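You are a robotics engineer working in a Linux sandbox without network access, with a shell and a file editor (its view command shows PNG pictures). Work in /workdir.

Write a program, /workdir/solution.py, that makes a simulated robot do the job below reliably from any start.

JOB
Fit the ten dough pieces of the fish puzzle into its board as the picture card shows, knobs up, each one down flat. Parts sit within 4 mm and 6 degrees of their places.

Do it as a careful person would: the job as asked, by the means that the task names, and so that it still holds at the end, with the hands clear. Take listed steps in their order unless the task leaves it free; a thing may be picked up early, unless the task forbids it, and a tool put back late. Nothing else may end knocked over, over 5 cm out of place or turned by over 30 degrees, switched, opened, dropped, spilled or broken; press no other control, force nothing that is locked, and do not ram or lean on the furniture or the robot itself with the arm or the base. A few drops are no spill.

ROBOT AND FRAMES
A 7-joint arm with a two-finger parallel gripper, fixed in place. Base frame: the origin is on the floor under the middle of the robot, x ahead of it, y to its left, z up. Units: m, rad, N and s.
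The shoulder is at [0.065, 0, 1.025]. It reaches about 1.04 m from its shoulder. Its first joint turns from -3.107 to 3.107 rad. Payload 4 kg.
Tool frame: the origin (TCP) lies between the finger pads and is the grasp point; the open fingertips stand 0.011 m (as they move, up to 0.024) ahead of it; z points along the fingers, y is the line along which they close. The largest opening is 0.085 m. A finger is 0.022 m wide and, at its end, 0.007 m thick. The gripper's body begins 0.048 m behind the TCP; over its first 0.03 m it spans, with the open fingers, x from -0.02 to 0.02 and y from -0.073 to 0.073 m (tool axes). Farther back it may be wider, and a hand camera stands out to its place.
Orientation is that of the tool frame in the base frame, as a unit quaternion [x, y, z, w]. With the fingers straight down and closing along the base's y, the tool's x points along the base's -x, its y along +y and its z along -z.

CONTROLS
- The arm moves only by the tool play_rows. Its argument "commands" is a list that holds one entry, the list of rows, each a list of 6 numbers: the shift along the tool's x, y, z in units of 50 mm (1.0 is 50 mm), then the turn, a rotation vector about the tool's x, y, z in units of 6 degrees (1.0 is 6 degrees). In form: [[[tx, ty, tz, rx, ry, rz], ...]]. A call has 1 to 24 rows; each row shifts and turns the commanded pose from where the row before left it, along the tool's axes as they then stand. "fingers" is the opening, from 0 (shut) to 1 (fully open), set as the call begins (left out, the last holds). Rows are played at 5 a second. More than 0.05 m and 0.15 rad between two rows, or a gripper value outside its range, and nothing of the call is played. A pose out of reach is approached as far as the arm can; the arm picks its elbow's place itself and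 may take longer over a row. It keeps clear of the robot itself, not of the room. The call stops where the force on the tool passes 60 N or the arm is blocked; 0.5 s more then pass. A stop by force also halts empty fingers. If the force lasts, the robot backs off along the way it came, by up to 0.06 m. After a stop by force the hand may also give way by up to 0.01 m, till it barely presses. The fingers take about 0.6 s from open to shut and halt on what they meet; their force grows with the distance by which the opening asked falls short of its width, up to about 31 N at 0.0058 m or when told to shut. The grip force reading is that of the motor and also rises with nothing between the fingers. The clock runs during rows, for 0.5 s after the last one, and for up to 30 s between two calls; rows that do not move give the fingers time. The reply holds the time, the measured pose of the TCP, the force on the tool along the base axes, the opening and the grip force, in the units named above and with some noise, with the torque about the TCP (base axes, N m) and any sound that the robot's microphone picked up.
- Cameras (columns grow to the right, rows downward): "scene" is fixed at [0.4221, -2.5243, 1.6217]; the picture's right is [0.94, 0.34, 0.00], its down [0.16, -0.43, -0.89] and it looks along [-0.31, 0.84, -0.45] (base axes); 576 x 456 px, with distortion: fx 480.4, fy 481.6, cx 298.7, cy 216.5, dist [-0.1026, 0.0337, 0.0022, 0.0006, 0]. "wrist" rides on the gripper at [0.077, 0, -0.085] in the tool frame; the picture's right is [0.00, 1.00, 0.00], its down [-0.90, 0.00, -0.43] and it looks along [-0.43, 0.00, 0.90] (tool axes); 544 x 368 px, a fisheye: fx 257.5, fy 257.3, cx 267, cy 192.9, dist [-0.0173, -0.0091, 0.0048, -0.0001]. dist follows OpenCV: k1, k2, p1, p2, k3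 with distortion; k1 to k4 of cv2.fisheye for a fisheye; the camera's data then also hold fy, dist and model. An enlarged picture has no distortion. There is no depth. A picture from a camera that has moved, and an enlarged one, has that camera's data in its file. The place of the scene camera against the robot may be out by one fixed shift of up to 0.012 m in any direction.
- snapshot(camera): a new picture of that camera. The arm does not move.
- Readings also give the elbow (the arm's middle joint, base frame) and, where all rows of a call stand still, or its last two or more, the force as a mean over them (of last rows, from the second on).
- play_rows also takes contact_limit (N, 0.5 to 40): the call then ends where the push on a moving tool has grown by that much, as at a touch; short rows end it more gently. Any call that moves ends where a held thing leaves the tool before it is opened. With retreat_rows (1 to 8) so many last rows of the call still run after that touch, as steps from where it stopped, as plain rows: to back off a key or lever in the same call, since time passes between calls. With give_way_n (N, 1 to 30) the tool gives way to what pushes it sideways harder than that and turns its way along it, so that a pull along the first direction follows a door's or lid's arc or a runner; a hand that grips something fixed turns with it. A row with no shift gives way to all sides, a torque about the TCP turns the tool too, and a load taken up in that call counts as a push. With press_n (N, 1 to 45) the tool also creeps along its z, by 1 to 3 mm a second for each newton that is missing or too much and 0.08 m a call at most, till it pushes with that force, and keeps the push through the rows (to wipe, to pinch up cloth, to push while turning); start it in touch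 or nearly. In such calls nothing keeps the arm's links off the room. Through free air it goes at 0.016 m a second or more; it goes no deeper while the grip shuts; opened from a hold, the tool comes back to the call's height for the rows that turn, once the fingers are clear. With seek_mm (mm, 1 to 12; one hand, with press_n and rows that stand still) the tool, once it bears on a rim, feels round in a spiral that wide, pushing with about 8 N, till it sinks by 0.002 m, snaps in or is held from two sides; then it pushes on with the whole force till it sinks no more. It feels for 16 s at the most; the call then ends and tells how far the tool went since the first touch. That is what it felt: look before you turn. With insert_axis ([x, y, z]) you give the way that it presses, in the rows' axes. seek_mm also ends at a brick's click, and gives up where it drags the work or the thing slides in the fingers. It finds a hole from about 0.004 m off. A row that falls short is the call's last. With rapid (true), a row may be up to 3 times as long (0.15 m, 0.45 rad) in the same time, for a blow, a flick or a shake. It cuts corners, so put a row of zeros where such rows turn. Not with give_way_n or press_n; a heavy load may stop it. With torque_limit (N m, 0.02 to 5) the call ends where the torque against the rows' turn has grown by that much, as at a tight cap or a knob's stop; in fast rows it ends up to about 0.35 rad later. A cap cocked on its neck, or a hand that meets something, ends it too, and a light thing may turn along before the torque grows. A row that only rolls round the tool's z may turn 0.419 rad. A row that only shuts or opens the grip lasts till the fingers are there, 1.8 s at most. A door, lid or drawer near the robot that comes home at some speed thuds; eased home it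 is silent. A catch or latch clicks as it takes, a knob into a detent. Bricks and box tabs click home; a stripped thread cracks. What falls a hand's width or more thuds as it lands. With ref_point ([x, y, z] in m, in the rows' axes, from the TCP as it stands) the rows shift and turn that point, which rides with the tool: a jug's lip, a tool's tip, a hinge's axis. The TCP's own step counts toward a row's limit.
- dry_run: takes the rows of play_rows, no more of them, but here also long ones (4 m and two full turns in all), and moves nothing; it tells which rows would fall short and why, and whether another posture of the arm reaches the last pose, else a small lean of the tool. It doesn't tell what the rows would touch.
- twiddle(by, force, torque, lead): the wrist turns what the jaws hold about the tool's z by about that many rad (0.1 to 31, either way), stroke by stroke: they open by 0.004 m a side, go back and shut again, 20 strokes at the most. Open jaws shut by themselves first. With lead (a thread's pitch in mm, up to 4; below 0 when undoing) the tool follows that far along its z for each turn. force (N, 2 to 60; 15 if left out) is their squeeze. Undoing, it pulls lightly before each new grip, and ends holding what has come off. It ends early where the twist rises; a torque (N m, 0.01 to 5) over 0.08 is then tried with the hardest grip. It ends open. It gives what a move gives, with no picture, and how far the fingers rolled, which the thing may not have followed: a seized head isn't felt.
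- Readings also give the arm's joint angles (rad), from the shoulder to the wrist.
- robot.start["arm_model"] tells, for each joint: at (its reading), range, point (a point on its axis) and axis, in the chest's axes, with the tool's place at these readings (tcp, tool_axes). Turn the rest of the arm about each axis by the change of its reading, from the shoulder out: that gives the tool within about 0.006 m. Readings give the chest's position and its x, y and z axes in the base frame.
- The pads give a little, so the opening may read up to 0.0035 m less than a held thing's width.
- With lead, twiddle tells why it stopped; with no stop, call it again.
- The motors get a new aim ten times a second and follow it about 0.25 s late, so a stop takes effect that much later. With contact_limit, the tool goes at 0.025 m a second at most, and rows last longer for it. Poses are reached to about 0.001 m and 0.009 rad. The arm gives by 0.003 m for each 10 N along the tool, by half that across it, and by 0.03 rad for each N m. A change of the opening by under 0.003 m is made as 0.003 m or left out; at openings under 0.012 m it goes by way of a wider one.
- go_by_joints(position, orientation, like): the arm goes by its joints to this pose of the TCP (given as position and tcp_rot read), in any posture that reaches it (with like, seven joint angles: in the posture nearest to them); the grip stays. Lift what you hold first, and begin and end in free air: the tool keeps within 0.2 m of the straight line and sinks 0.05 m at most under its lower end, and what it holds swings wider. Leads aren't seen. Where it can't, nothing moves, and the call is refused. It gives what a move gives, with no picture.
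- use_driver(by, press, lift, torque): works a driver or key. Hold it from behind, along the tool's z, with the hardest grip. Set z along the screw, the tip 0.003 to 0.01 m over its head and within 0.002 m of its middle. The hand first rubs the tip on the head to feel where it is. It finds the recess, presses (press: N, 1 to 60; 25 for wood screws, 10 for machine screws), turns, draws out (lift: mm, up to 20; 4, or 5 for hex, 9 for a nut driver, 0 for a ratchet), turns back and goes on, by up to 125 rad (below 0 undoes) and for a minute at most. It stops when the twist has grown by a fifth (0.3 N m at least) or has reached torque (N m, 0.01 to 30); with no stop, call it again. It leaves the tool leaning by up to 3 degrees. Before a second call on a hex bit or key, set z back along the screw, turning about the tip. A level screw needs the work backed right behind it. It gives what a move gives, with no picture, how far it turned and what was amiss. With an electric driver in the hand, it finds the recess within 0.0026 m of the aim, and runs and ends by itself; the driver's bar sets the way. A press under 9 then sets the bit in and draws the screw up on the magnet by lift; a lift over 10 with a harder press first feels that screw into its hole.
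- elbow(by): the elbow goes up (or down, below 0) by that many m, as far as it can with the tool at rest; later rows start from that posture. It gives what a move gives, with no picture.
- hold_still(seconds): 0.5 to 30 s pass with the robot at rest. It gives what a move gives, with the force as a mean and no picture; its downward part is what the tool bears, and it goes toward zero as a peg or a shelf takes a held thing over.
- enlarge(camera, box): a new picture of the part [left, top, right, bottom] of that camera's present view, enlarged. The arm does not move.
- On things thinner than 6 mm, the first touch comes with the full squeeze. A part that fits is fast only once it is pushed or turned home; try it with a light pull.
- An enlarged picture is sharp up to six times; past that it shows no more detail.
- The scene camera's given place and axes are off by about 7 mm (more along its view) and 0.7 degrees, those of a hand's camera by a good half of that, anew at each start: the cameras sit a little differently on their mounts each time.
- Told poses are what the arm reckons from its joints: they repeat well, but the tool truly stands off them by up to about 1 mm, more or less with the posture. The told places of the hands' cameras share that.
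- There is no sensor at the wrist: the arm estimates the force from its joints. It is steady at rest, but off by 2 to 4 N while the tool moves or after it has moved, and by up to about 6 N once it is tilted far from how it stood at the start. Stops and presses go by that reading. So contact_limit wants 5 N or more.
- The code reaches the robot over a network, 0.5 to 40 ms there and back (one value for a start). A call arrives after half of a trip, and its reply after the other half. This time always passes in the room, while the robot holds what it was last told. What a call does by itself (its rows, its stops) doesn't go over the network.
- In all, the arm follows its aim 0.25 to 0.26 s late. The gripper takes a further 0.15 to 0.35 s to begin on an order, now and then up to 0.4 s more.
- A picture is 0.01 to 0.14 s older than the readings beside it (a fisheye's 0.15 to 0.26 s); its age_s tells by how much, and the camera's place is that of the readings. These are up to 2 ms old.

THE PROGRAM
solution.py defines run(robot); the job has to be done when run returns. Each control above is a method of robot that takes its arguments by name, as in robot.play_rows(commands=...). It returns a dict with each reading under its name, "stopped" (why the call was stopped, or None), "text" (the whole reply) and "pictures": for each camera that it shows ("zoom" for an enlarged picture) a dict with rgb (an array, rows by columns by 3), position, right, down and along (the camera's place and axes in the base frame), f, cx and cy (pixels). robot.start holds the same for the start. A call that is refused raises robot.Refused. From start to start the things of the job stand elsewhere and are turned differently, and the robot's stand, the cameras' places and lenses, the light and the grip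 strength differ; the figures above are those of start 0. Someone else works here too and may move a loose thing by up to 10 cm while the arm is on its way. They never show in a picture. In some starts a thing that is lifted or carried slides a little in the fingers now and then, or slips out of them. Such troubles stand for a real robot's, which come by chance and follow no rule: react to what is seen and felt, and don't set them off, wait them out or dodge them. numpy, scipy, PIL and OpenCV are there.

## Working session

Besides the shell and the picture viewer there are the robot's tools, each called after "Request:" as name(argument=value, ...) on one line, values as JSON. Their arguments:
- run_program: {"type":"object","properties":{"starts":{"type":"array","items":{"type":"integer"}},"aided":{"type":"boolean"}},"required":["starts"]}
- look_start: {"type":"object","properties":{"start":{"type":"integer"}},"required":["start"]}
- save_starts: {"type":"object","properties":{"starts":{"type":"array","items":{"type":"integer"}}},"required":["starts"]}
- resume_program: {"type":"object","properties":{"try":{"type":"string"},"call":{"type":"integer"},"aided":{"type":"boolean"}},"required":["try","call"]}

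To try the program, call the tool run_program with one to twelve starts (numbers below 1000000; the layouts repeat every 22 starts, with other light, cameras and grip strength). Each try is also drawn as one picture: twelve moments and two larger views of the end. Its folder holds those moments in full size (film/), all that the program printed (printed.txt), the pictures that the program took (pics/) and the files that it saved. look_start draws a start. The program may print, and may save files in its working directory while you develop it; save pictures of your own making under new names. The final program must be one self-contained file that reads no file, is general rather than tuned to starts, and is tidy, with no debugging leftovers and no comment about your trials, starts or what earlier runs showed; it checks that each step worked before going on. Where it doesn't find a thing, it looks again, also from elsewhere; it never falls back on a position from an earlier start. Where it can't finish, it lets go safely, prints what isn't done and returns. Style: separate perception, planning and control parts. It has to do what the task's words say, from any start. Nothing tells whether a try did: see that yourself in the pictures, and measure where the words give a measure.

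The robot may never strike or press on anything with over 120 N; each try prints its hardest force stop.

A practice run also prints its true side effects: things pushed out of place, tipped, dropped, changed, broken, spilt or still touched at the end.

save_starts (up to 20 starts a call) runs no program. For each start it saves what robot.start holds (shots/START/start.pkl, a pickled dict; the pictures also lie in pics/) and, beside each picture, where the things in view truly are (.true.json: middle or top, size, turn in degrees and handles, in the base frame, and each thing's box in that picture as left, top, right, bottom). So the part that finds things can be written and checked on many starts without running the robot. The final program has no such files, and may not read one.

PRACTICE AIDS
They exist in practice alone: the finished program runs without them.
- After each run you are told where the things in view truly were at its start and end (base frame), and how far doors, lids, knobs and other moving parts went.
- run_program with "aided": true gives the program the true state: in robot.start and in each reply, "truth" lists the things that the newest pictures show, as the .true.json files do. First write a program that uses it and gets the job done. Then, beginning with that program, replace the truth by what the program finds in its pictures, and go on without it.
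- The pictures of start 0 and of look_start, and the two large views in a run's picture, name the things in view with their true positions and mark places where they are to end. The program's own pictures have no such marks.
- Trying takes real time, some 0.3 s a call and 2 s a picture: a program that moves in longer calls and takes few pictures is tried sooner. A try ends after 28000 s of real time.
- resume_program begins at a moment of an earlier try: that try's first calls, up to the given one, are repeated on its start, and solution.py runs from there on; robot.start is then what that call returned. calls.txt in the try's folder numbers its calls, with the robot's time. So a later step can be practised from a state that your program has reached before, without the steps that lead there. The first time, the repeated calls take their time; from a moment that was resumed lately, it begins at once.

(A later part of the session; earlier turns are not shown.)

```bash
cd /workdir; grep -v travel $(ls -d runs/* | tail -1)/printed.txt
```

```text
no route
1 (0.13,) shape 0.1
   STOP stopped in row 3: the held thing left the tool; th
   [(1.3, 11.9, 8.6), (2.4, 13.3, 4.4)] dent -1.2
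   [(1.3, 12.3, 4.9), (2.4, 11.9, 2.8)] dent -1.1
   STOP stopped in row 3: the held thing left the tool; th
   [(1.1, 11.9, 6.9), (2.6, 11.2, 1.4)] dent -16.2
   [(1.2, 11.5, 1.2), (2.3, 11.2, 0.6)] dent -15.7
   [(1.2, 11.5, 1.2), (2.3, 11.5, 0.4)] dent -15.7
   [(1.2, 11.5, 0.6), (2.3, 11.5, 0.2)] dent -15.2
   [(1.2, 11.5, 0.2), (2.3, 11.5, 0.1)] dent -15.2
2 (0.18, 0.135) shape -2.1
   [(1.2, 15.7, 0.2), (1.1, 12.3, 6.1), (2.2, 11.9, 4.0)] dent -2.1
   [(1.0, 15.7, 0.0), (1.4, 12.3, 4.4), (2.4, 11.9, 4.0)] dent -2.2
   [(1.2, 15.7, 0.1), (1.2, 12.3, 5.8), (2.3, 11.9, 3.9)] dent -2.2
   [(1.0, 15.7, 0.0), (1.3, 12.3, 5.3), (2.4, 11.9, 3.6)] dent -2.2
   [(1.0, 15.7, 0.0), (1.3, 12.9, 6.5), (2.4, 11.9, 3.7)] dent -2.1
   [(1.2, 15.7, 0.1), (1.1, 12.3, 5.8), (2.2, 11.9, 4.2)] dent -2.3
   [(1.2, 15.7, 0.1), (1.4, 12.3, 5.5), (2.5, 11.9, 3.9)] dent -1.9
4 (0.135,) shape -0.3
   STOP stopped in row 3: the held thing left the tool; th
   [(1.3, 12.3, 5.0), (2.6, 16.1, 2.3)] dent -13.7
   [(1.2, 11.9, 0.7), (2.3, 11.9, 0.7)] dent -13.7
   [(1.2, 11.9, 0.3), (2.4, 11.9, 1.0)] dent -13.7
   [(1.2, 11.9, 0.6), (2.3, 11.9, 0.4)] dent -13.7
   [(1.2, 11.5, 2.1), (2.3, 11.5, 1.5)] dent -13.7
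   [(1.2, 11.9, 0.8), (2.3, 11.5, 1.1)] dent -13.7
   [(1.1, 11.9, 0.4), (2.2, 11.9, 0.5)] dent -13.6
6 (0.22, 0.135) shape -1.3
   [(1.0, 18.9, 0.0), (1.0, 12.9, 6.8), (2.1, 11.9, 4.0)] dent -2.2
   [(1.1, 18.9, 0.0), (1.4, 12.3, 5.2), (2.5, 11.9, 3.4)] dent -2.1
   STOP stopped in row 3: the held thing left the tool; th
   [(1.2, 18.5, 0.1), (1.3, 12.3, 5.2), (2.7, 14.0, 1.9)] dent -20.7
   [(1.0, 19.2, 0.0), (1.1, 11.2, 0.0), (2.3, 11.2, 0.2)] dent -20.9
   [(1.1, 19.2, 0.0), (1.1, 11.2, 0.1), (2.2, 11.2, 0.0)] dent -20.8
   [(1.0, 19.2, 0.1), (0.9, 11.2, 0.0), (2.0, 11.2, 0.1)] dent -20.9
   [(1.2, 19.2, 0.1), (1.2, 11.2, 0.0), (2.3, 11.2, 0.1)] dent -20.9
8 (0.18, 0.13) shape -0.7
   [(1.2, 15.0, 0.0), (2.4, 10.9, 9.7), (3.5, 10.5, 7.8)] dent -7.4
   [(1.2, 15.7, 0.0), (1.0, 12.3, 3.9), (2.1, 11.5, 1.6)] dent -7.4
   STOP stopped in row 1: the held thing left the tool; th
   [(1.0, 15.7, 0.1), (2.0, 11.9, 2.5), (3.2, 11.9, 1.8)] dent -8.1
   [(0.9, 15.7, 0.1), (1.0, 11.9, 3.3), (2.1, 11.5, 1.5)] dent -8.1
   STOP stopped in row 3: the held thing left the tool; th
   [(1.2, 15.0, 0.1), (1.0, 11.5, 17.2), (1.9, 11.9, 2.6)] dent -8.0
   [(1.1, 15.7, 0.0), (1.0, 11.9, 2.7), (2.1, 11.5, 2.0)] dent -8.1
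   STOP stopped in row 3: the held thing left the tool; th
   [(1.2, 15.7, 0.0), (0.9, 11.5, 16.4), (1.7, 12.9, 1.2)] dent -8.0
7 (0.17, 0.125) shape -1.5
   STOP stopped in row 3: the held thing left the tool; th
   [(1.2, 14.0, 0.0), (1.3, 11.5, 15.0), (2.2, 12.3, 3.5)] dent -7.5
   [(1.2, 14.0, 0.2), (1.3, 11.9, 4.4), (2.4, 11.5, 3.2)] dent -7.6
   [(1.2, 14.0, 0.1), (1.1, 11.9, 3.7), (2.2, 11.5, 3.0)] dent -7.5
   [(1.3, 14.0, 0.0), (1.2, 11.9, 4.5), (2.3, 11.5, 2.3)] dent -7.6
   [(1.2, 14.0, 0.0), (1.3, 11.5, 4.9), (2.4, 11.2, 3.5)] dent -7.6
   STOP stopped in row 1: the held thing left the tool; th
   [(1.1, 14.7, 0.0), (2.1, 12.3, 4.1), (3.2, 11.5, 1.8)] dent -8.2
   [(1.2, 14.3, 0.0), (1.3, 11.9, 3.0), (2.4, 11.5, 2.2)] dent -8.2
9 (0.18, 0.142) shape -0.7
   STOP stopped in row 1: the held thing left the tool; th
   [(1.1, 15.0, 0.1), (1.3, 12.3, 0.0), (1.8, 22.0, 0.0)] dent -0.6
   STOP stopped in row 3: the held thing left the tool; th
   [(1.2, 15.0, 0.1), (1.2, 11.9, 0.0), (2.0, 13.3, 3.8)] dent -0.5
   [(1.1, 14.7, 0.1), (1.2, 12.9, 2.4), (2.4, 12.9, 2.1)] dent -0.5
   STOP stopped in row 3: the held thing left the tool; th
   [(1.2, 15.7, 0.1), (1.3, 12.9, 14.1), (2.1, 18.5, 2.7)] dent -0.5
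   STOP stopped in row 2: the held thing left the tool; th
   [(1.2, 15.0, 0.0), (1.3, 10.5, 30.0), (2.0, 12.3, 0.1)] dent -8.8
   [(1.2, 14.7, 0.1), (1.2, 11.9, 0.5), (2.3, 11.9, 0.9)] dent -8.5
   [(1.2, 15.0, 0.0), (1.2, 11.9, 0.2), (2.3, 11.9, 0.4)] dent -8.4
```

```bash
cd /workdir; ls; ls src dev runs; wc -l src/* dev/*.py; cat src/a_model.py
```

```text
dev
pics
runs
shots
solution.py
src
start0
dev:
armlib.py
ba_board.py
ba_piece.py
board.pkl
cal0.pkl
card.py
col.py
col2.py
e2.py
e3.py
e4.py
e5.py
e6.py
e7.py
e8.py
layout.py
lib.py
mont.py
pieces.pkl
room.py
show.py
t1.py
t2.py
t3.py
t4.py
t5.py
vis.py

runs:
002_start1
003_start0
004_start0
005_start0
006_start2
007_start0
008_start0
009_start0
011_start0
012_start0
013_start0
014_start0

src:
a_model.py
b1_view.py
c_planning.py
  178 src/a_model.py
  233 src/b1_view.py
  156 src/c_planning.py
   58 dev/armlib.py
   74 dev/ba_board.py
   77 dev/ba_piece.py
   16 dev/card.py
   31 dev/col.py
   36 dev/col2.py
   42 dev/e2.py
   34 dev/e3.py
   31 dev/e4.py
   24 dev/e5.py
   88 dev/e6.py
   25 dev/e7.py
   24 dev/e8.py
   25 dev/layout.py
   60 dev/lib.py
   10 dev/mont.py
   26 dev/room.py
    5 dev/show.py
   44 dev/t1.py
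   43 dev/t2.py
   25 dev/t3.py
   61 dev/t4.py
   13 dev/t5.py
   11 dev/vis.py
 1450 total
"""Fit the ten knobbed dough pieces of the fish puzzle into its board.

The file has four parts: the model of the puzzle and the hand, perception
(wrist camera only), planning, and control.  Units are m, rad and N.
"""
from collections import namedtuple

import cv2
import numpy as np
from scipy.ndimage import gaussian_filter1d
from scipy.optimize import least_squares
from scipy.spatial.transform import Rotation

# ======================================================================
# Model
# ======================================================================

MM = 0.001
DEG = np.pi / 180
UP = np.array([0.0, 0.0, 1.0])

# Corners of the cutting pattern in the board's frame (mm, head toward -x).
NODES = dict(
    nose=(-126, -2), h1=(-108, 28), h2=(-72, 50), m1=(-62, 0), h3=(-72, -48), h4=(-108, -27),
    t1=(-22, 60), c1=(-14, 8), b1=(-22, -58), t2=(36, 50), c2=(26, -4), b2=(36, -46),
    t3=(74, 22), b3=(74, -20), c3=(74, 2), tm=(112, -2), tt=(126, 58), tb=(120, -64),
    f1=(2, 94), f2=(48, 80), g1=(2, -90), g2=(26, -88))
FISH = "h4 h3 b1 g1 g2 b2 b3 tb tm tt t3 t2 f2 f1 t1 h2 h1 nose"
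# The picture on the card: name, colour and corners of each piece.
PATTERN = (
    ("head", "yellow", "nose h4 h3 m1 h2 h1"),
    ("upper front", "red", "m1 c1 t1 h2"),
    ("lower front", "blue", "h3 b1 c1 m1"),
    ("upper middle", "orange", "c1 c2 t2 t1"),
    ("lower middle", "pink", "b1 b2 c2 c1"),
    ("rear", "green", "b2 b3 t3 t2 c2"),
    ("upper tail", "purple", "c3 tm tt t3"),
    ("lower tail", "orange", "b3 tb tm c3"),
    ("top fin", "blue", "t1 t2 f2 f1"),
    ("belly fin", "red", "b1 g1 g2 b2"))

TABLE_HEIGHT = 0.73          # nominal; measured during the camera calibration
BOARD_HALF = (0.150, 0.115)
BOARD_TOP = 16.7 * MM
RECESS_FLOOR = 7.8 * MM
PIECE_TOP = 12.5 * MM
KNOB_MIDDLE = 28 * MM
KNOB_TOP = 34 * MM
KNOB_RADIUS = 6.5 * MM
CARD_HALF_WIDTH, CARD_HEIGHT, CARD_LEAN = 0.17, 0.26, 26 * DEG

FINGERTIP = 24 * MM          # ahead of the TCP when nearly shut
FINGER_HALF_WIDTH = 11 * MM
# Spheres (x, y, z, radius) in the tool frame that enclose the hand and the wrist.
HAND = np.array([
    (0, 0.045, -0.06, 0.026), (0, -0.045, -0.06, 0.026), (0, 0, -0.10, 0.047),
    (0, 0, -0.16, 0.047), (0, 0, -0.22, 0.047), (0, 0, -0.31, 0.065), (0.08, 0, -0.10, 0.03),
    (0.045, 0.02, -0.16, 0.035), (0.045, -0.02, -0.16, 0.035), (-0.035, 0, -0.12, 0.03)])


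def wrap(angle):
    return (angle + np.pi) % (2 * np.pi) - np.pi


def unit(vectors):
    return vectors / (np.linalg.norm(vectors, axis=-1, keepdims=True) + 1e-12)


def frame(position=(0, 0, 0), axes=np.eye(3)):
    """A pose as a 4 x 4 matrix."""
    pose = np.eye(4)
    pose[:3, :3], pose[:3, 3] = axes, position
    return pose


def turn(vector):
    return Rotation.from_rotvec(vector).as_matrix()


def flat(x, y, z, yaw):
    """The pose of a thing that lies level."""
    return frame((x, y, z), turn(yaw * UP))


def carry_points(pose, points):
    return points @ pose[:3, :3].T + pose[:3, 3]


def nudged(pose, step):
    """The pose shifted by step[:3] and turned about its own origin by step[3:6], in base axes."""
    return frame(pose[:3, 3] + step[:3], turn(step[3:6]) @ pose[:3, :3])


def difference(pose, other):
    """The step that takes `other` to `pose`."""
    return np.r_[pose[:3, 3] - other[:3, 3],
                 Rotation.from_matrix(pose[:3, :3] @ other[:3, :3].T).as_rotvec()]


def yaw_of(pose):
    return np.arctan2(pose[1, 0] - pose[0, 1], pose[0, 0] + pose[1, 1])


def lean_of(pose):
    return np.arccos(np.clip(pose[2, 2], -1, 1))


def at_height(outline, z):
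    return np.c_[outline, np.broadcast_to(z, len(outline))]


def edge_normals(outline):
    along = unit(np.roll(outline, -1, 0) - outline)
    return np.c_[along[:, 1], -along[:, 0]]


def grown(outline, by):
    """A counter-clockwise polygon with all its edges moved outward."""
    after = edge_normals(outline)
    before = np.roll(after, 1, 0)
    return outline + by * (before + after) / (1 + (before * after).sum(1, keepdims=True))


def centroid(outline):
    following = np.roll(outline, -1, 0)
    cross = outline[:, 0] * following[:, 1] - outline[:, 1] * following[:, 0]
    return ((outline + following) * cross[:, None]).sum(0) / (3 * cross.sum())


def pattern_outline(corners):
    return np.array([NODES[name] for name in corners.split()]) * MM


def rectangle(half):
    return np.array([(-1, -1), (1, -1), (1, 1), (-1, 1)]) * np.array(half)


def rim_samples(outline, margin, spacing):
    """Points along the straight parts of a polygon, and the outward normal at each."""
    points, normals = [], []
    for start, end, normal in zip(outline, np.roll(outline, -1, 0), edge_normals(outline)):
        length = np.linalg.norm(end - start)
        share = np.linspace(margin, length - margin, int((length - 2 * margin) / spacing) + 1) / length
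        points.append(start + share[:, None] * (end - start))
        normals.append(np.tile(normal, (len(share), 1)))
    return np.concatenate(points), np.concatenate(normals)


# Points along a solid's upper and lower edge, and the outward normal at each.
Rim = namedtuple("Rim", "upper lower normals")


def rim_of(outline, upper, lower, margin, spacing, side=1):
    """The rim along an outline; `upper` and `lower` are (offset, height) in mm; side -1 is a hole."""
    points, normals = rim_samples(outline, margin * MM, spacing * MM)
    edges = [at_height(points + offset * MM * normals, z * MM) for offset, z in (upper, lower)]
    return Rim(*edges, side * at_height(normals, 0))


class Piece:
    """One piece.  Its origin lies on its underside, below the knob."""

    def __init__(self, name, colour, corners):
        self.name, self.colour = f"{colour} {name}", colour
        outline = grown(pattern_outline(corners), -0.7 * MM)
        middle = centroid(outline)
        self.outline = outline - middle
        self.place = flat(*middle, RECESS_FLOOR, 0)
        self.radius = np.linalg.norm(self.outline, axis=1).max()
        self.rim = rim_of(self.outline, (-0.05, 12.0), (-0.05, 1.3), 3.5, 1.2)


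PIECES = [Piece(*entry) for entry in PATTERN]
RECESS = grown(pattern_outline(FISH), 0.7 * MM)
BOARD_RIM = Rim(*map(np.concatenate, zip(
    rim_of(RECESS, (0, 16.2), (-0.7, 7.9), 4, 2, side=-1),
    rim_of(rectangle(BOARD_HALF), (-0.15, 16.7), (0, 0), 20, 4))))
```

```bash
cd /workdir; cat src/b1_view.py
```

```text
# ======================================================================
# Perception
# ======================================================================

# Each surface's place in the chroma plane, once the table is balanced to TABLE_RGB.
TABLE_RGB = np.array([160.0, 180.0, 140.0])
CHROMA = dict(
    table=(0.003, 0.056), white=(0.025, 0.033), wood=(0.12, 0.091), yellow=(0.21, 0.24),
    orange=(0.32, 0.175), red=(0.40, -0.012), pink=(0.21, -0.022), green=(-0.13, 0.24),
    blue=(-0.27, -0.11), purple=(0.035, -0.13))
LABEL = {name: number for number, name in enumerate(CHROMA)}


def classify(rgb):
    """The label of the surface whose colour is nearest, whatever the brightness."""
    rgb = rgb + np.float32(3)
    red, green, blue = np.moveaxis(rgb / rgb.sum(-1, keepdims=True), -1, 0)
    x, y = (red - (green + blue) / 2) * 0.8165, (green - blue) * 0.7071
    return np.argmin([(x - cx) ** 2 + (y - cy) ** 2 for cx, cy in CHROMA.values()], 0)


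def table_balance(rgb):
    """Channel gains that give the pale green table top its reference colour."""
    pixels = cv2.blur(rgb, (5, 5)).reshape(-1, 3)[::3].astype(float)
    pixels = pixels[pixels.sum(1) > 200]
    red, green, blue = (pixels / pixels.sum(1, keepdims=True)).T
    greenness = green - (red + blue) / 2
    pale = (abs(red - blue) < 0.16) & (greenness < 0.12)
    typical = np.percentile(greenness[pale], 94)
    return TABLE_RGB / np.median(pixels[pale & (abs(greenness - typical) < 0.012)], 0)


def camera_pose(picture):
    """Where the robot reckons its camera to be."""
    left, _, right = np.linalg.svd(np.c_[picture["right"], picture["down"], picture["along"]])
    return frame(picture["position"], left @ right)


def project(lens, pose, points):
    """Pixels of base-frame points, for a fisheye or an enlarged picture."""
    x, y, z = np.moveaxis((points - pose[:3, 3]) @ pose[:3, :3], -1, 0)
    if lens.get("model") == "fisheye":
        radius = np.hypot(x, y) + 1e-12
        angle = np.minimum(np.arctan2(radius, z), 1.5)
        scale = angle * np.polyval([*lens["dist"][::-1], 1], angle ** 2) / radius
    else:
        scale = 1 / np.maximum(z, 1e-6)
    return np.stack([lens["cx"] + lens["f"] * scale * x,
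                     lens["cy"] + lens.get("fy", lens["f"]) * scale * y], -1)


def prism(pose, outline, bottom, top):
    """The bounding planes, in the base frame, of a convex outline drawn up between two heights."""
    normals = edge_normals(outline)
    planes = np.r_[np.c_[normals, np.zeros(len(normals)), -(normals * outline).sum(1)],
                   [(0, 0, 1, -top), (0, 0, -1, bottom)]]
    return planes @ np.linalg.inv(pose)


def piece_solids(piece, pose):
    """What a piece hides, a little generously."""
    return [prism(pose, grown(piece.outline, 0.5 * MM), 0, PIECE_TOP + 0.5 * MM), knob_solid(pose)]


def knob_solid(pose):
    return prism(pose, rectangle((KNOB_RADIUS, KNOB_RADIUS)), PIECE_TOP, KNOB_TOP)


def finger_solids(tool, opening):
    """What the fingers hide: each one's tip, its backing and its links, as outlines in (y, z)."""
    y = opening / 2 - 0.7 * MM
    tip = FINGERTIP + 0.3 * MM - 2 * opening ** 2
    parts = (
        (11.5 * MM, [(y, tip - 0.040), (y + 0.0085, tip - 0.040), (y + 0.0085, tip), (y, tip)]),
        (8 * MM, [(y + 0.003, tip - 0.06), (y + 0.0205, tip - 0.06), (y + 0.016, tip - 0.0135),
                  (y + 0.012, tip - 0.0085), (y + 0.003, tip - 0.0085)]),
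        (14 * MM, [(y + 0.003, -0.09), (0.075, -0.09), (0.068, -0.05), (y + 0.022, tip - 0.040),
                   (y + 0.003, tip - 0.037)]))
    solids = [prism(tool, rectangle((0.03, 0.06)), -0.12, -0.065)]
    for side in (1, -1):
        axes = frame(axes=np.array([(0, 0, side), (side, 0, 0), (0, 1, 0)]))
        solids += [prism(tool @ axes, np.array(outline), -half, half) for half, outline in parts]
    return solids


class View:
    """A colour-balanced picture with the corrected pose of its camera."""

    def __init__(self, picture, gains, mount, tool, opening):
        self.lens = picture
        self.rgb = picture["rgb"] * gains.astype(np.float32)
        self.told = camera_pose(picture)
        self.pose = self.told @ mount
        self.eye = self.pose[:3, 3]
        self.tool = tool
        self.fingers = finger_solids(tool, opening)

    def pixels(self, points):
        return project(self.lens, self.pose, points)

    def inside(self, pixels):
        height, width = self.rgb.shape[:2]
        u, v = np.moveaxis(pixels, -1, 0)
        within = (u > 1) & (v > 1) & (u < width - 2) & (v < height - 2)
        if self.lens.get("model") == "fisheye":
            within &= np.hypot(u - self.lens["cx"], v - self.lens["cy"]) < 0.98 * self.lens["f"]
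        return within

    def sample(self, pixels):
        return cv2.remap(self.rgb, pixels.astype(np.float32), None, cv2.INTER_LINEAR,
                         borderMode=cv2.BORDER_REPLICATE)

    def hidden(self, points, solids=()):
        """Which points lie behind the fingers or one of the convex solids."""
        behind = np.zeros(len(points), bool)
        for planes in [*self.fingers, *solids]:
            depth = points @ planes[:, :3].T + planes[:, 3]
            rate = (self.eye - points) @ planes[:, :3].T
            crossing = -depth / np.where(abs(rate) < 1e-12, 1e-12, rate)
            enter = np.where(rate < 0, crossing, 0).max(1)
            leave = np.where(rate >= 0, crossing, 1).min(1)
            behind |= np.maximum(enter, 0) < np.minimum(leave, 1)
        return behind

    def sunken(self, points, board):
        """Which points lie behind the board."""
        inverse = np.linalg.inv(board)
        local, eye = carry_points(inverse, points), carry_points(inverse, self.eye)
        share = (BOARD_TOP + 0.5 * MM - local[:, 2]) / (eye[2] - local[:, 2])
        exits = (local + share[:, None] * (eye - local))[:, :2]
        hole = np.float32(RECESS / MM)
        on_wood = [cv2.pointPolygonTest(hole, (x / MM, y / MM), True) < 0.3 for x, y in exits]
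        return (share > 0.01) & (abs(exits) < BOARD_HALF).all(1) & np.array(on_wood, bool)


def find_edges(view, centres, outward, colour, reach, grain):
    """Where a colour ends along lines in a picture.

    The lines run through `centres` along `outward`, `reach` pixels either way; `grain` is
    the pixels to a millimetre.  Returns the offsets along the lines and which of them are good.
    """
    step = max(0.5, 0.12 * grain)
    side = int(max(2.5, 0.9 * grain) / step)
    half = int(reach / step) + 2 * side
    offsets = np.arange(-half, half + 1) * step
    lines = centres[:, None] + offsets[:, None] * outward[:, None]
    along = 0.5 * grain * outward[:, None, ::-1] * (1, -1)
    rgb = sum(view.sample(lines + shift * along) for shift in (-1, 0, 1)) / 3
    own = classify(rgb) == LABEL[colour]

    # The rough place is where most of the colour lies inside and least outside.
    score = np.cumsum(np.where(own, 1.0, -1.0), 1) - 0.2 * abs(offsets) / step
    rough = score[:, 2 * side:-2 * side].argmax(1) + 2 * side
    rows = np.arange(len(rough))[:, None]
    strip = rough[:, None] + np.arange(-2 * side, 2 * side + 1)
    rgb, own = rgb[rows, strip], own[rows, strip]
    good = (own[:, :2 * side].mean(1) > 0.6) & (own[:, 2 * side + 1:].mean(1) < 0.4)
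    good &= view.inside(lines[rows, strip]).all(1)

    # The exact place is the steepest fall of a signal that ignores shade on the outer surface.
    inner, outer = rgb[:, :side].mean(1), rgb[:, -side:].mean(1)
    backdrop = unit(outer) * np.clip(np.linalg.norm(outer, axis=1, keepdims=True) / 60, 0, 1)
    signal = (rgb * unit(inner - (inner * backdrop).sum(1, keepdims=True) * backdrop)[:, None]).sum(2)
    fall = -gaussian_filter1d(signal, max(0.8 / step, side / 4), axis=1, order=1, mode="nearest")
    peak = fall[:, side:-side].argmax(1) + side
    before, top, after = fall[rows, peak[:, None] + (-1, 0, 1)].T
    good &= (top >= before) & (top >= after) & (top * side > 2)
    between = np.clip(0.5 * (before - after) / np.minimum(before - 2 * top + after, -1e-9), -1, 1)
    return offsets[rough] + (peak - 2 * side + between) * step, good


def silhouette(rim, eye):
    """Of each pair of rim points, the one that the eye sees farther out."""
    slope = ((eye - rim.upper) * rim.normals).sum(1) / (eye[2] - rim.upper[:, 2])
    drop = rim.lower - rim.upper
    side_seen = (drop * rim.normals).sum(1) > slope * drop[:, 2]
    return np.where(side_seen[:, None], rim.lower, rim.upper)


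# support: the share of the outline in view that lies on an edge; length: how many samples do.
Fit = namedtuple("Fit", "pose params covariance support length")


def fit_outline(view, rim, colour, build, spread, obscured, reaches):
    """Fits a solid's silhouette to the edges of its colour.

    `build` turns parameters into the solid's pose, `spread` is how far each parameter may be
    from zero, `obscured` tells which points can't be seen, and `reaches` are the shrinking
    distances within which edges are sought.
    """
    spread = np.array(spread, float)
    params = np.zeros(len(spread))
    failed = Fit(build(params), params, np.diag(spread ** 2), 0.0, 0)
    for reach in reaches:
        pose = build(params)
        local = silhouette(rim, carry_points(np.linalg.inv(pose), view.eye))
        points = carry_points(pose, local)
        pixels = view.pixels(points)
        out = rim.normals @ pose[:3, :3].T
        along = unit(view.pixels(points + MM * np.cross(UP, out)) - pixels)
        outward = along[:, ::-1] * (1, -1)
        grain = ((view.pixels(points + MM * out) - pixels) * outward).sum(1)
        outward, grain = outward * np.sign(grain)[:, None], abs(grain)
        seen = view.inside(pixels) & (grain > 0.05)
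        seen &= ~obscured(points + 0.8 * MM * out)
        if seen.sum() < 8:
            return failed
        typical = np.median(grain[seen])
        offsets, good = find_edges(view, pixels[seen], outward[seen], colour, reach / MM * typical, typical)
        if good.sum() < 8:
            return failed
        used = np.flatnonzero(seen)[good]
        local, outward, grain = local[used], outward[used], grain[used]
        edges = pixels[used] + offsets[good, None] * outward

        def misses(trial):
            moved = view.pixels(carry_points(build(trial), local))
            return ((moved - edges) * outward).sum(1) / grain * MM

        # Errors along one edge go together, so a single sample counts for little.
        noise = max(0.5, 0.8 / typical) * MM
        tolerance = max(0.25 * MM, 0.35 / typical * MM, 0.12 * reach)
        miss = misses(params)
        slopes = np.array([misses(params + 1e-5 * axis) - miss for axis in np.eye(len(params))]).T / 1e-5
        for width in tolerance * np.array([4, 2, 1.4, 1, 1]):
            weights = 1 / (1 + (miss / width) ** 2) ** 2 / noise ** 2
            information = (slopes.T * weights) @ slopes + np.diag(spread ** -2)
            params = params - np.linalg.solve(information, slopes.T @ (weights * miss) + params / spread ** 2)
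            miss = misses(params)
    agreeing = int((abs(miss) < 1.8 * tolerance).sum())
    return Fit(build(params), params, np.linalg.inv(information), agreeing / seen.sum(), agreeing)
```

```bash
cd /workdir; cat src/c_planning.py; cat dev/armlib.py
```

```text
# ======================================================================
# Planning
# ======================================================================

class Stance(namedtuple("Stance", "point yaw tilt")):
    """A hand pose, given by the point where a held knob's middle is.

    The camera sits on the side opposite to `yaw`.  A positive `tilt` about the
    closing axis points the fingers toward the camera's side and leaves the pads upright.
    """

    def pose(self):
        ahead = np.array([np.cos(self.yaw), np.sin(self.yaw), 0])
        axes = np.c_[-ahead, np.cross(UP, ahead), -UP] @ turn([0, self.tilt, 0])
        # The lowest corner of the fingertips stays a fixed way under the knob's middle.
        across = -4 * MM * np.clip(self.tilt / (20 * DEG), -1, 1)
        corner = (FINGER_HALF_WIDTH - abs(across)) * abs(np.sin(self.tilt))
        depth = (9.5 * MM - corner) / np.cos(self.tilt)
        return frame(self.point - axes @ [across, 0, FINGERTIP - depth], axes)

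    def at(self, point):
        return self._replace(point=np.array(point, float))

    def raised(self, by):
        return self.at(self.point + by * UP)

    def level(self, z):
        return self.at([*self.point[:2], z])

    def toward(self, other, share):
        return Stance(*(a + share * (b - a) for a, b in zip(self, other)))


def knob_of(pose):
    return carry_points(pose, KNOB_MIDDLE * UP)


class Planner:
    """Chooses hand poses and ways that the arm reaches, clear of the room and the card."""

    TILTS = np.array([-10, 0, 8, 16, 24, 32, 40, 48, 55]) * DEG
    STEP = 10 * DEG

    def __init__(self, start):
        model = start["arm_model"]
        points = np.array(model["point"])
        self.shoulder = points[1] + start["chest position"]
        self.upper_arm = np.linalg.norm(points[3] - points[1])
        self.forearm = np.linalg.norm(points[5] - points[3])
        self.hand = np.linalg.norm(model["tcp"] - points[5])
        self.table = None
        self.card = None

    def azimuth(self, point):
        return np.arctan2(*(point - self.shoulder)[1::-1])

    def radius(self, point):
        return np.linalg.norm((point - self.shoulder)[:2])

    def around(self, azimuth, radius, z):
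        return np.r_[self.shoulder[:2] + radius * np.array([np.cos(azimuth), np.sin(azimuth)]), z]

    def unwound(self, point, yaw):
        """The same direction, counted so that the last joint stays inside its range."""
        middle = self.azimuth(point) - np.pi
        return middle + wrap(yaw - middle)

    def facing(self, point, turned=0.0, tilt=0.0):
        """A stance with the camera on the far side, or turned away from that by an angle."""
        return Stance(np.array(point, float), self.azimuth(point) - np.pi + turned, tilt)

    def raised_elbow(self, pose):
        """The wrist and the highest place of the elbow for a tool pose."""
        wrist = pose[:3, 3] - self.hand * pose[:3, 2]
        span = np.linalg.norm(wrist - self.shoulder)
        along = (wrist - self.shoulder) / span
        foot = (span ** 2 + self.upper_arm ** 2 - self.forearm ** 2) / (2 * span)
        rise = np.sqrt(max(self.upper_arm ** 2 - foot ** 2, 0))
        return wrist, self.shoulder + foot * along + rise * unit(UP - along[2] * along)

    def clearance(self, pose):
        """The least room between the hand and the card or what may stand beside and behind the table."""
        centres, radii = carry_points(pose, HAND[:, :3]), HAND[:, 3]
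        room = np.full(len(radii), 1.0)
        if self.table is not None:
            x, y, z = carry_points(np.linalg.inv(self.table.pose), centres).T
            beside = np.minimum(self.table.half[0] - abs(x), self.table.half[1] - y) + 15 * MM
            room = np.minimum(beside, z - KNOB_TOP + 25 * MM)
        if self.card is not None:
            x, y, z = carry_points(np.linalg.inv(self.card), centres).T
            before = z * np.sin(CARD_LEAN) - y * np.cos(CARD_LEAN)
            room = np.minimum(room, np.max([abs(x) - CARD_HALF_WIDTH, z - CARD_HEIGHT, before], 0))
        return (room - radii).min()

    def strain(self, stance):
        """How awkward a stance is; infinite where it is out of reach or too near to something."""
        pose = stance.pose()
        wrist, elbow = self.raised_elbow(pose)
        spare = self.upper_arm + self.forearm - np.linalg.norm(wrist - self.shoulder)
        forearm, fingers = unit(wrist - elbow), pose[:3, 2]
        bend = np.arccos(forearm @ fingers)
        hinge = unit(np.cross(fingers, forearm))
        roll = np.arctan2(-np.cross(hinge, pose[:3, 1]) @ fingers, hinge @ pose[:3, 1])
        plain_roll = np.pi + stance.yaw - self.azimuth(wrist)
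        roll = abs(plain_roll + wrap(roll - plain_roll))
        room = self.clearance(pose)
        if not 0.014 < spare < 0.44 or roll > 2.75 or not 0.3 < bend < 1.9 or room < 0:
            return np.inf
        excess = np.array([(0.06 - spare) / 0.03, (roll - 2.0) / 0.5, (bend - 1.6) / 0.3,
                           (0.6 - bend) / 0.2, (0.04 - room) / 0.02])
        return (np.maximum(excess, 0) ** 2).sum()

    def grip_costs(self, point, yaws):
        """The cost of working at a point for each yaw (rows) and tilt (columns)."""
        costs = np.array([[self.strain(Stance(point, self.unwound(point, yaw), tilt))
                           for tilt in self.TILTS] for yaw in yaws])
        return costs + ((self.TILTS - 16 * DEG) / (25 * DEG)) ** 2

    def transfer(self, source, goal, avoid=()):
        """The best stances to take a piece from one pose to another with one grip, and their cost.

        Grips near the yaws in `avoid` are shunned.
        """
        start, end = knob_of(source), knob_of(goal)
        twist = yaw_of(goal) - yaw_of(source)
        yaws = np.arange(0, 2 * np.pi, self.STEP)
        costs = self.grip_costs(start, yaws) + self.grip_costs(end, yaws + twist)
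        turning = abs(self.unwound(end, yaws + twist) - self.unwound(start, yaws))
        costs += 0.1 * turning[:, None] ** 2
        for yaw in avoid:
            costs += 2.0 * (abs(wrap(yaws - yaw)) < 25 * DEG)[:, None]
        row, column = np.unravel_index(costs.argmin(), costs.shape)
        yaw, tilt = yaws[row], self.TILTS[column]
        return (costs[row, column], Stance(start, self.unwound(start, yaw), tilt),
                Stance(end, self.unwound(end, yaw + twist), tilt))

    def route(self, start, end):
        """Waypoints from one stance to another along which the arm has room, or None."""
        ways = [[end], [start.at(end.point), end], [end.at(start.point), end]]
        middle = (start.point + end.point) / 2
        centre = middle if self.table is None else self.table.pose[:3, 3]
        for radius in (0.52, 0.44, 0.6):
            hub = self.around(self.azimuth(centre), radius, max(start.point[2], end.point[2]))
            ways.append([start.at(hub), end.at(hub), end])
        allowed = max([cost for cost in map(self.strain, (start, end)) if np.isfinite(cost)], default=0)

        def cost(way):
            legs = list(zip([start] + way, way))
            worst = max(self.strain(a.toward(b, share)) for a, b in legs for share in np.linspace(0.1, 1, 10))
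            length = sum(np.linalg.norm(b.point - a.point) for a, b in legs)
            return max(worst - allowed, 0) + 3 * length + 0.2 * len(way)

        costs = [cost(way) for way in ways]
        return ways[np.argmin(costs)] if np.isfinite(min(costs)) else None

import pickle
Table=namedtuple('Table','pose half')
class Arm:
    def __init__(s,robot,pl):
        s.robot=robot; s.state=robot.start; s.pl=pl; s.log=[]
        T=s.pose(); yaw=pl.unwound(T[:3,3],np.arctan2(T[1,1],T[0,1])-np.pi/2)
        s.stance=Stance(T[:3,3]+0.0145*T[:3,2],yaw,0.); s.w=robot.start['pictures']['wrist']
        w=s.w; s.cam=np.linalg.inv(T)@frame(w['position'],np.c_[w['right'],w['down'],w['along']])
    def pose(s): return frame(s.state['position'],Rotation.from_quat(s.state['tcp_rot']).as_matrix())
    def play(s,rows,**kw):
        for k in range(0,len(rows),24):
            s.state=s.robot.play_rows(commands=[[[float(v) for v in r] for r in rows[k:k+24]]],**kw)
            if s.state['stopped']: print('   STOP',s.state['stopped'][:50]); return False
        return True
    def follow(s,way,step=0.04,ang=0.13,still=0,**kw):
        rows=[];T=s.pose();a=s.stance
        for b in way:
            n=int(max(1,np.ceil(np.linalg.norm(b.point-a.point)/step-1e-6),np.ceil(np.hypot(b.yaw-a.yaw,b.tilt-a.tilt)/ang)))
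            for i in range(1,n+1):
                U=a.toward(b,i/n).pose(); D=np.linalg.inv(T)@U; T=U
                rows.append(np.r_[D[:3,3]/0.05,Rotation.from_matrix(D[:3,:3]).as_rotvec()/(6*DEG)])
            a=b
        ok=s.play(rows+[[0]*6]*still,**kw); s.stance=a
        return ok
    def travel(s,b,**kw):
        way=s.pl.route(s.stance,b)
        if way is None: print('no route'); way=[b]
        ok=s.follow(way,**kw); s.report('travel%d'%len(way)); return ok
    def report(s,tag):
        e=difference(s.pose(),s.stance.pose())
        print(' ',tag,'err',np.round(e[:3]*1e3,1),np.round(e[3:]/DEG,1),'q',np.round(s.state['joint angles'],2),'elbow drop',round(s.pl.raised_elbow(s.pose())[1][2]-s.state['elbow'][2],3),'g',s.state['grip_width'],s.state['grip_force'],'F',s.state['force'])
    def settle(s,b):
        T=b.pose(); s.state=s.robot.go_by_joints(position=T[:3,3].tolist(),orientation=Rotation.from_matrix(T[:3,:3]).as_quat().tolist(),like=s.state['joint angles']); s.stance=b
        s.play([[0]*6]*2)
    def rec(s,tag,r,key,**kw):
        s.truth=r.get('truth')
        s.log.append(dict(tag=tag,pic=r['pictures'][key],tool=s.pose(),cmd=s.stance.pose(),stance=tuple(s.stance),grip=s.state['grip_width'],gf=s.state['grip_force'],truth=s.truth,**kw))
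    def snap(s,tag,**kw): s.rec(tag,s.robot.snapshot(camera='wrist'),'wrist',**kw)
    def zoom(s,tag,P,rad,**kw):
        a=np.linspace(0,2*np.pi,16); q=carry_points(np.linalg.inv(s.pose()@s.cam),P+rad*np.c_[np.cos(a),np.sin(a),0*a])
        r=np.hypot(q[:,0],q[:,1]); th=np.arctan2(r,q[:,2]); k=s.w['dist']; td=th*(1+k[0]*th**2+k[1]*th**4+k[2]*th**6+k[3]*th**8)
        uv=np.c_[s.w['cx']+s.w['f']*td*q[:,0]/r,s.w['cy']+s.w['fy']*td*q[:,1]/r]
        box=[int(v) for v in (*np.maximum(uv.min(0),0),*np.minimum(uv.max(0),[544,368]))]
        s.rec(tag,s.robot.enlarge(camera='wrist',box=box),'zoom',box=box,**kw)
def truth_pose(t,piece=None):
    T=flat(*t['centre'][:2],t['foot_top_z'][0],t['yaw']*DEG)
    if piece is not None: T=T@flat(*-(piece.outline.min(0)+piece.outline.max(0))/2,0,0)
    return T
SIZES=np.array([[0.062,0.093],[0.056,0.058],[0.056,0.064],[0.056,0.062],[0.056,0.064],[0.047,0.09],[0.05,0.055],[0.044,0.06],[0.066,0.042],[0.054,0.042]])
def upd(A,W):
    for t in A.truth or []:
        if t['name']=='puzzle board': W['board']=truth_pose(t)
        if t['name']=='puzzle piece':
            k=min(range(10),key=lambda i:abs(SIZES[i]-t['size'][:2]).sum()); c=[i for i in range(10) if abs(SIZES[i]-t['size'][:2]).sum()<0.0005]
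            if len(c)>1:
                if all(i in W for i in c): k=min(c,key=lambda i:np.linalg.norm(W[i][:2,3]-t['centre'][:2]))
                else: k=[i for i in c if i not in W][0]
            W[k]=truth_pose(t,PIECES[k]); W[k,'t']=t
```

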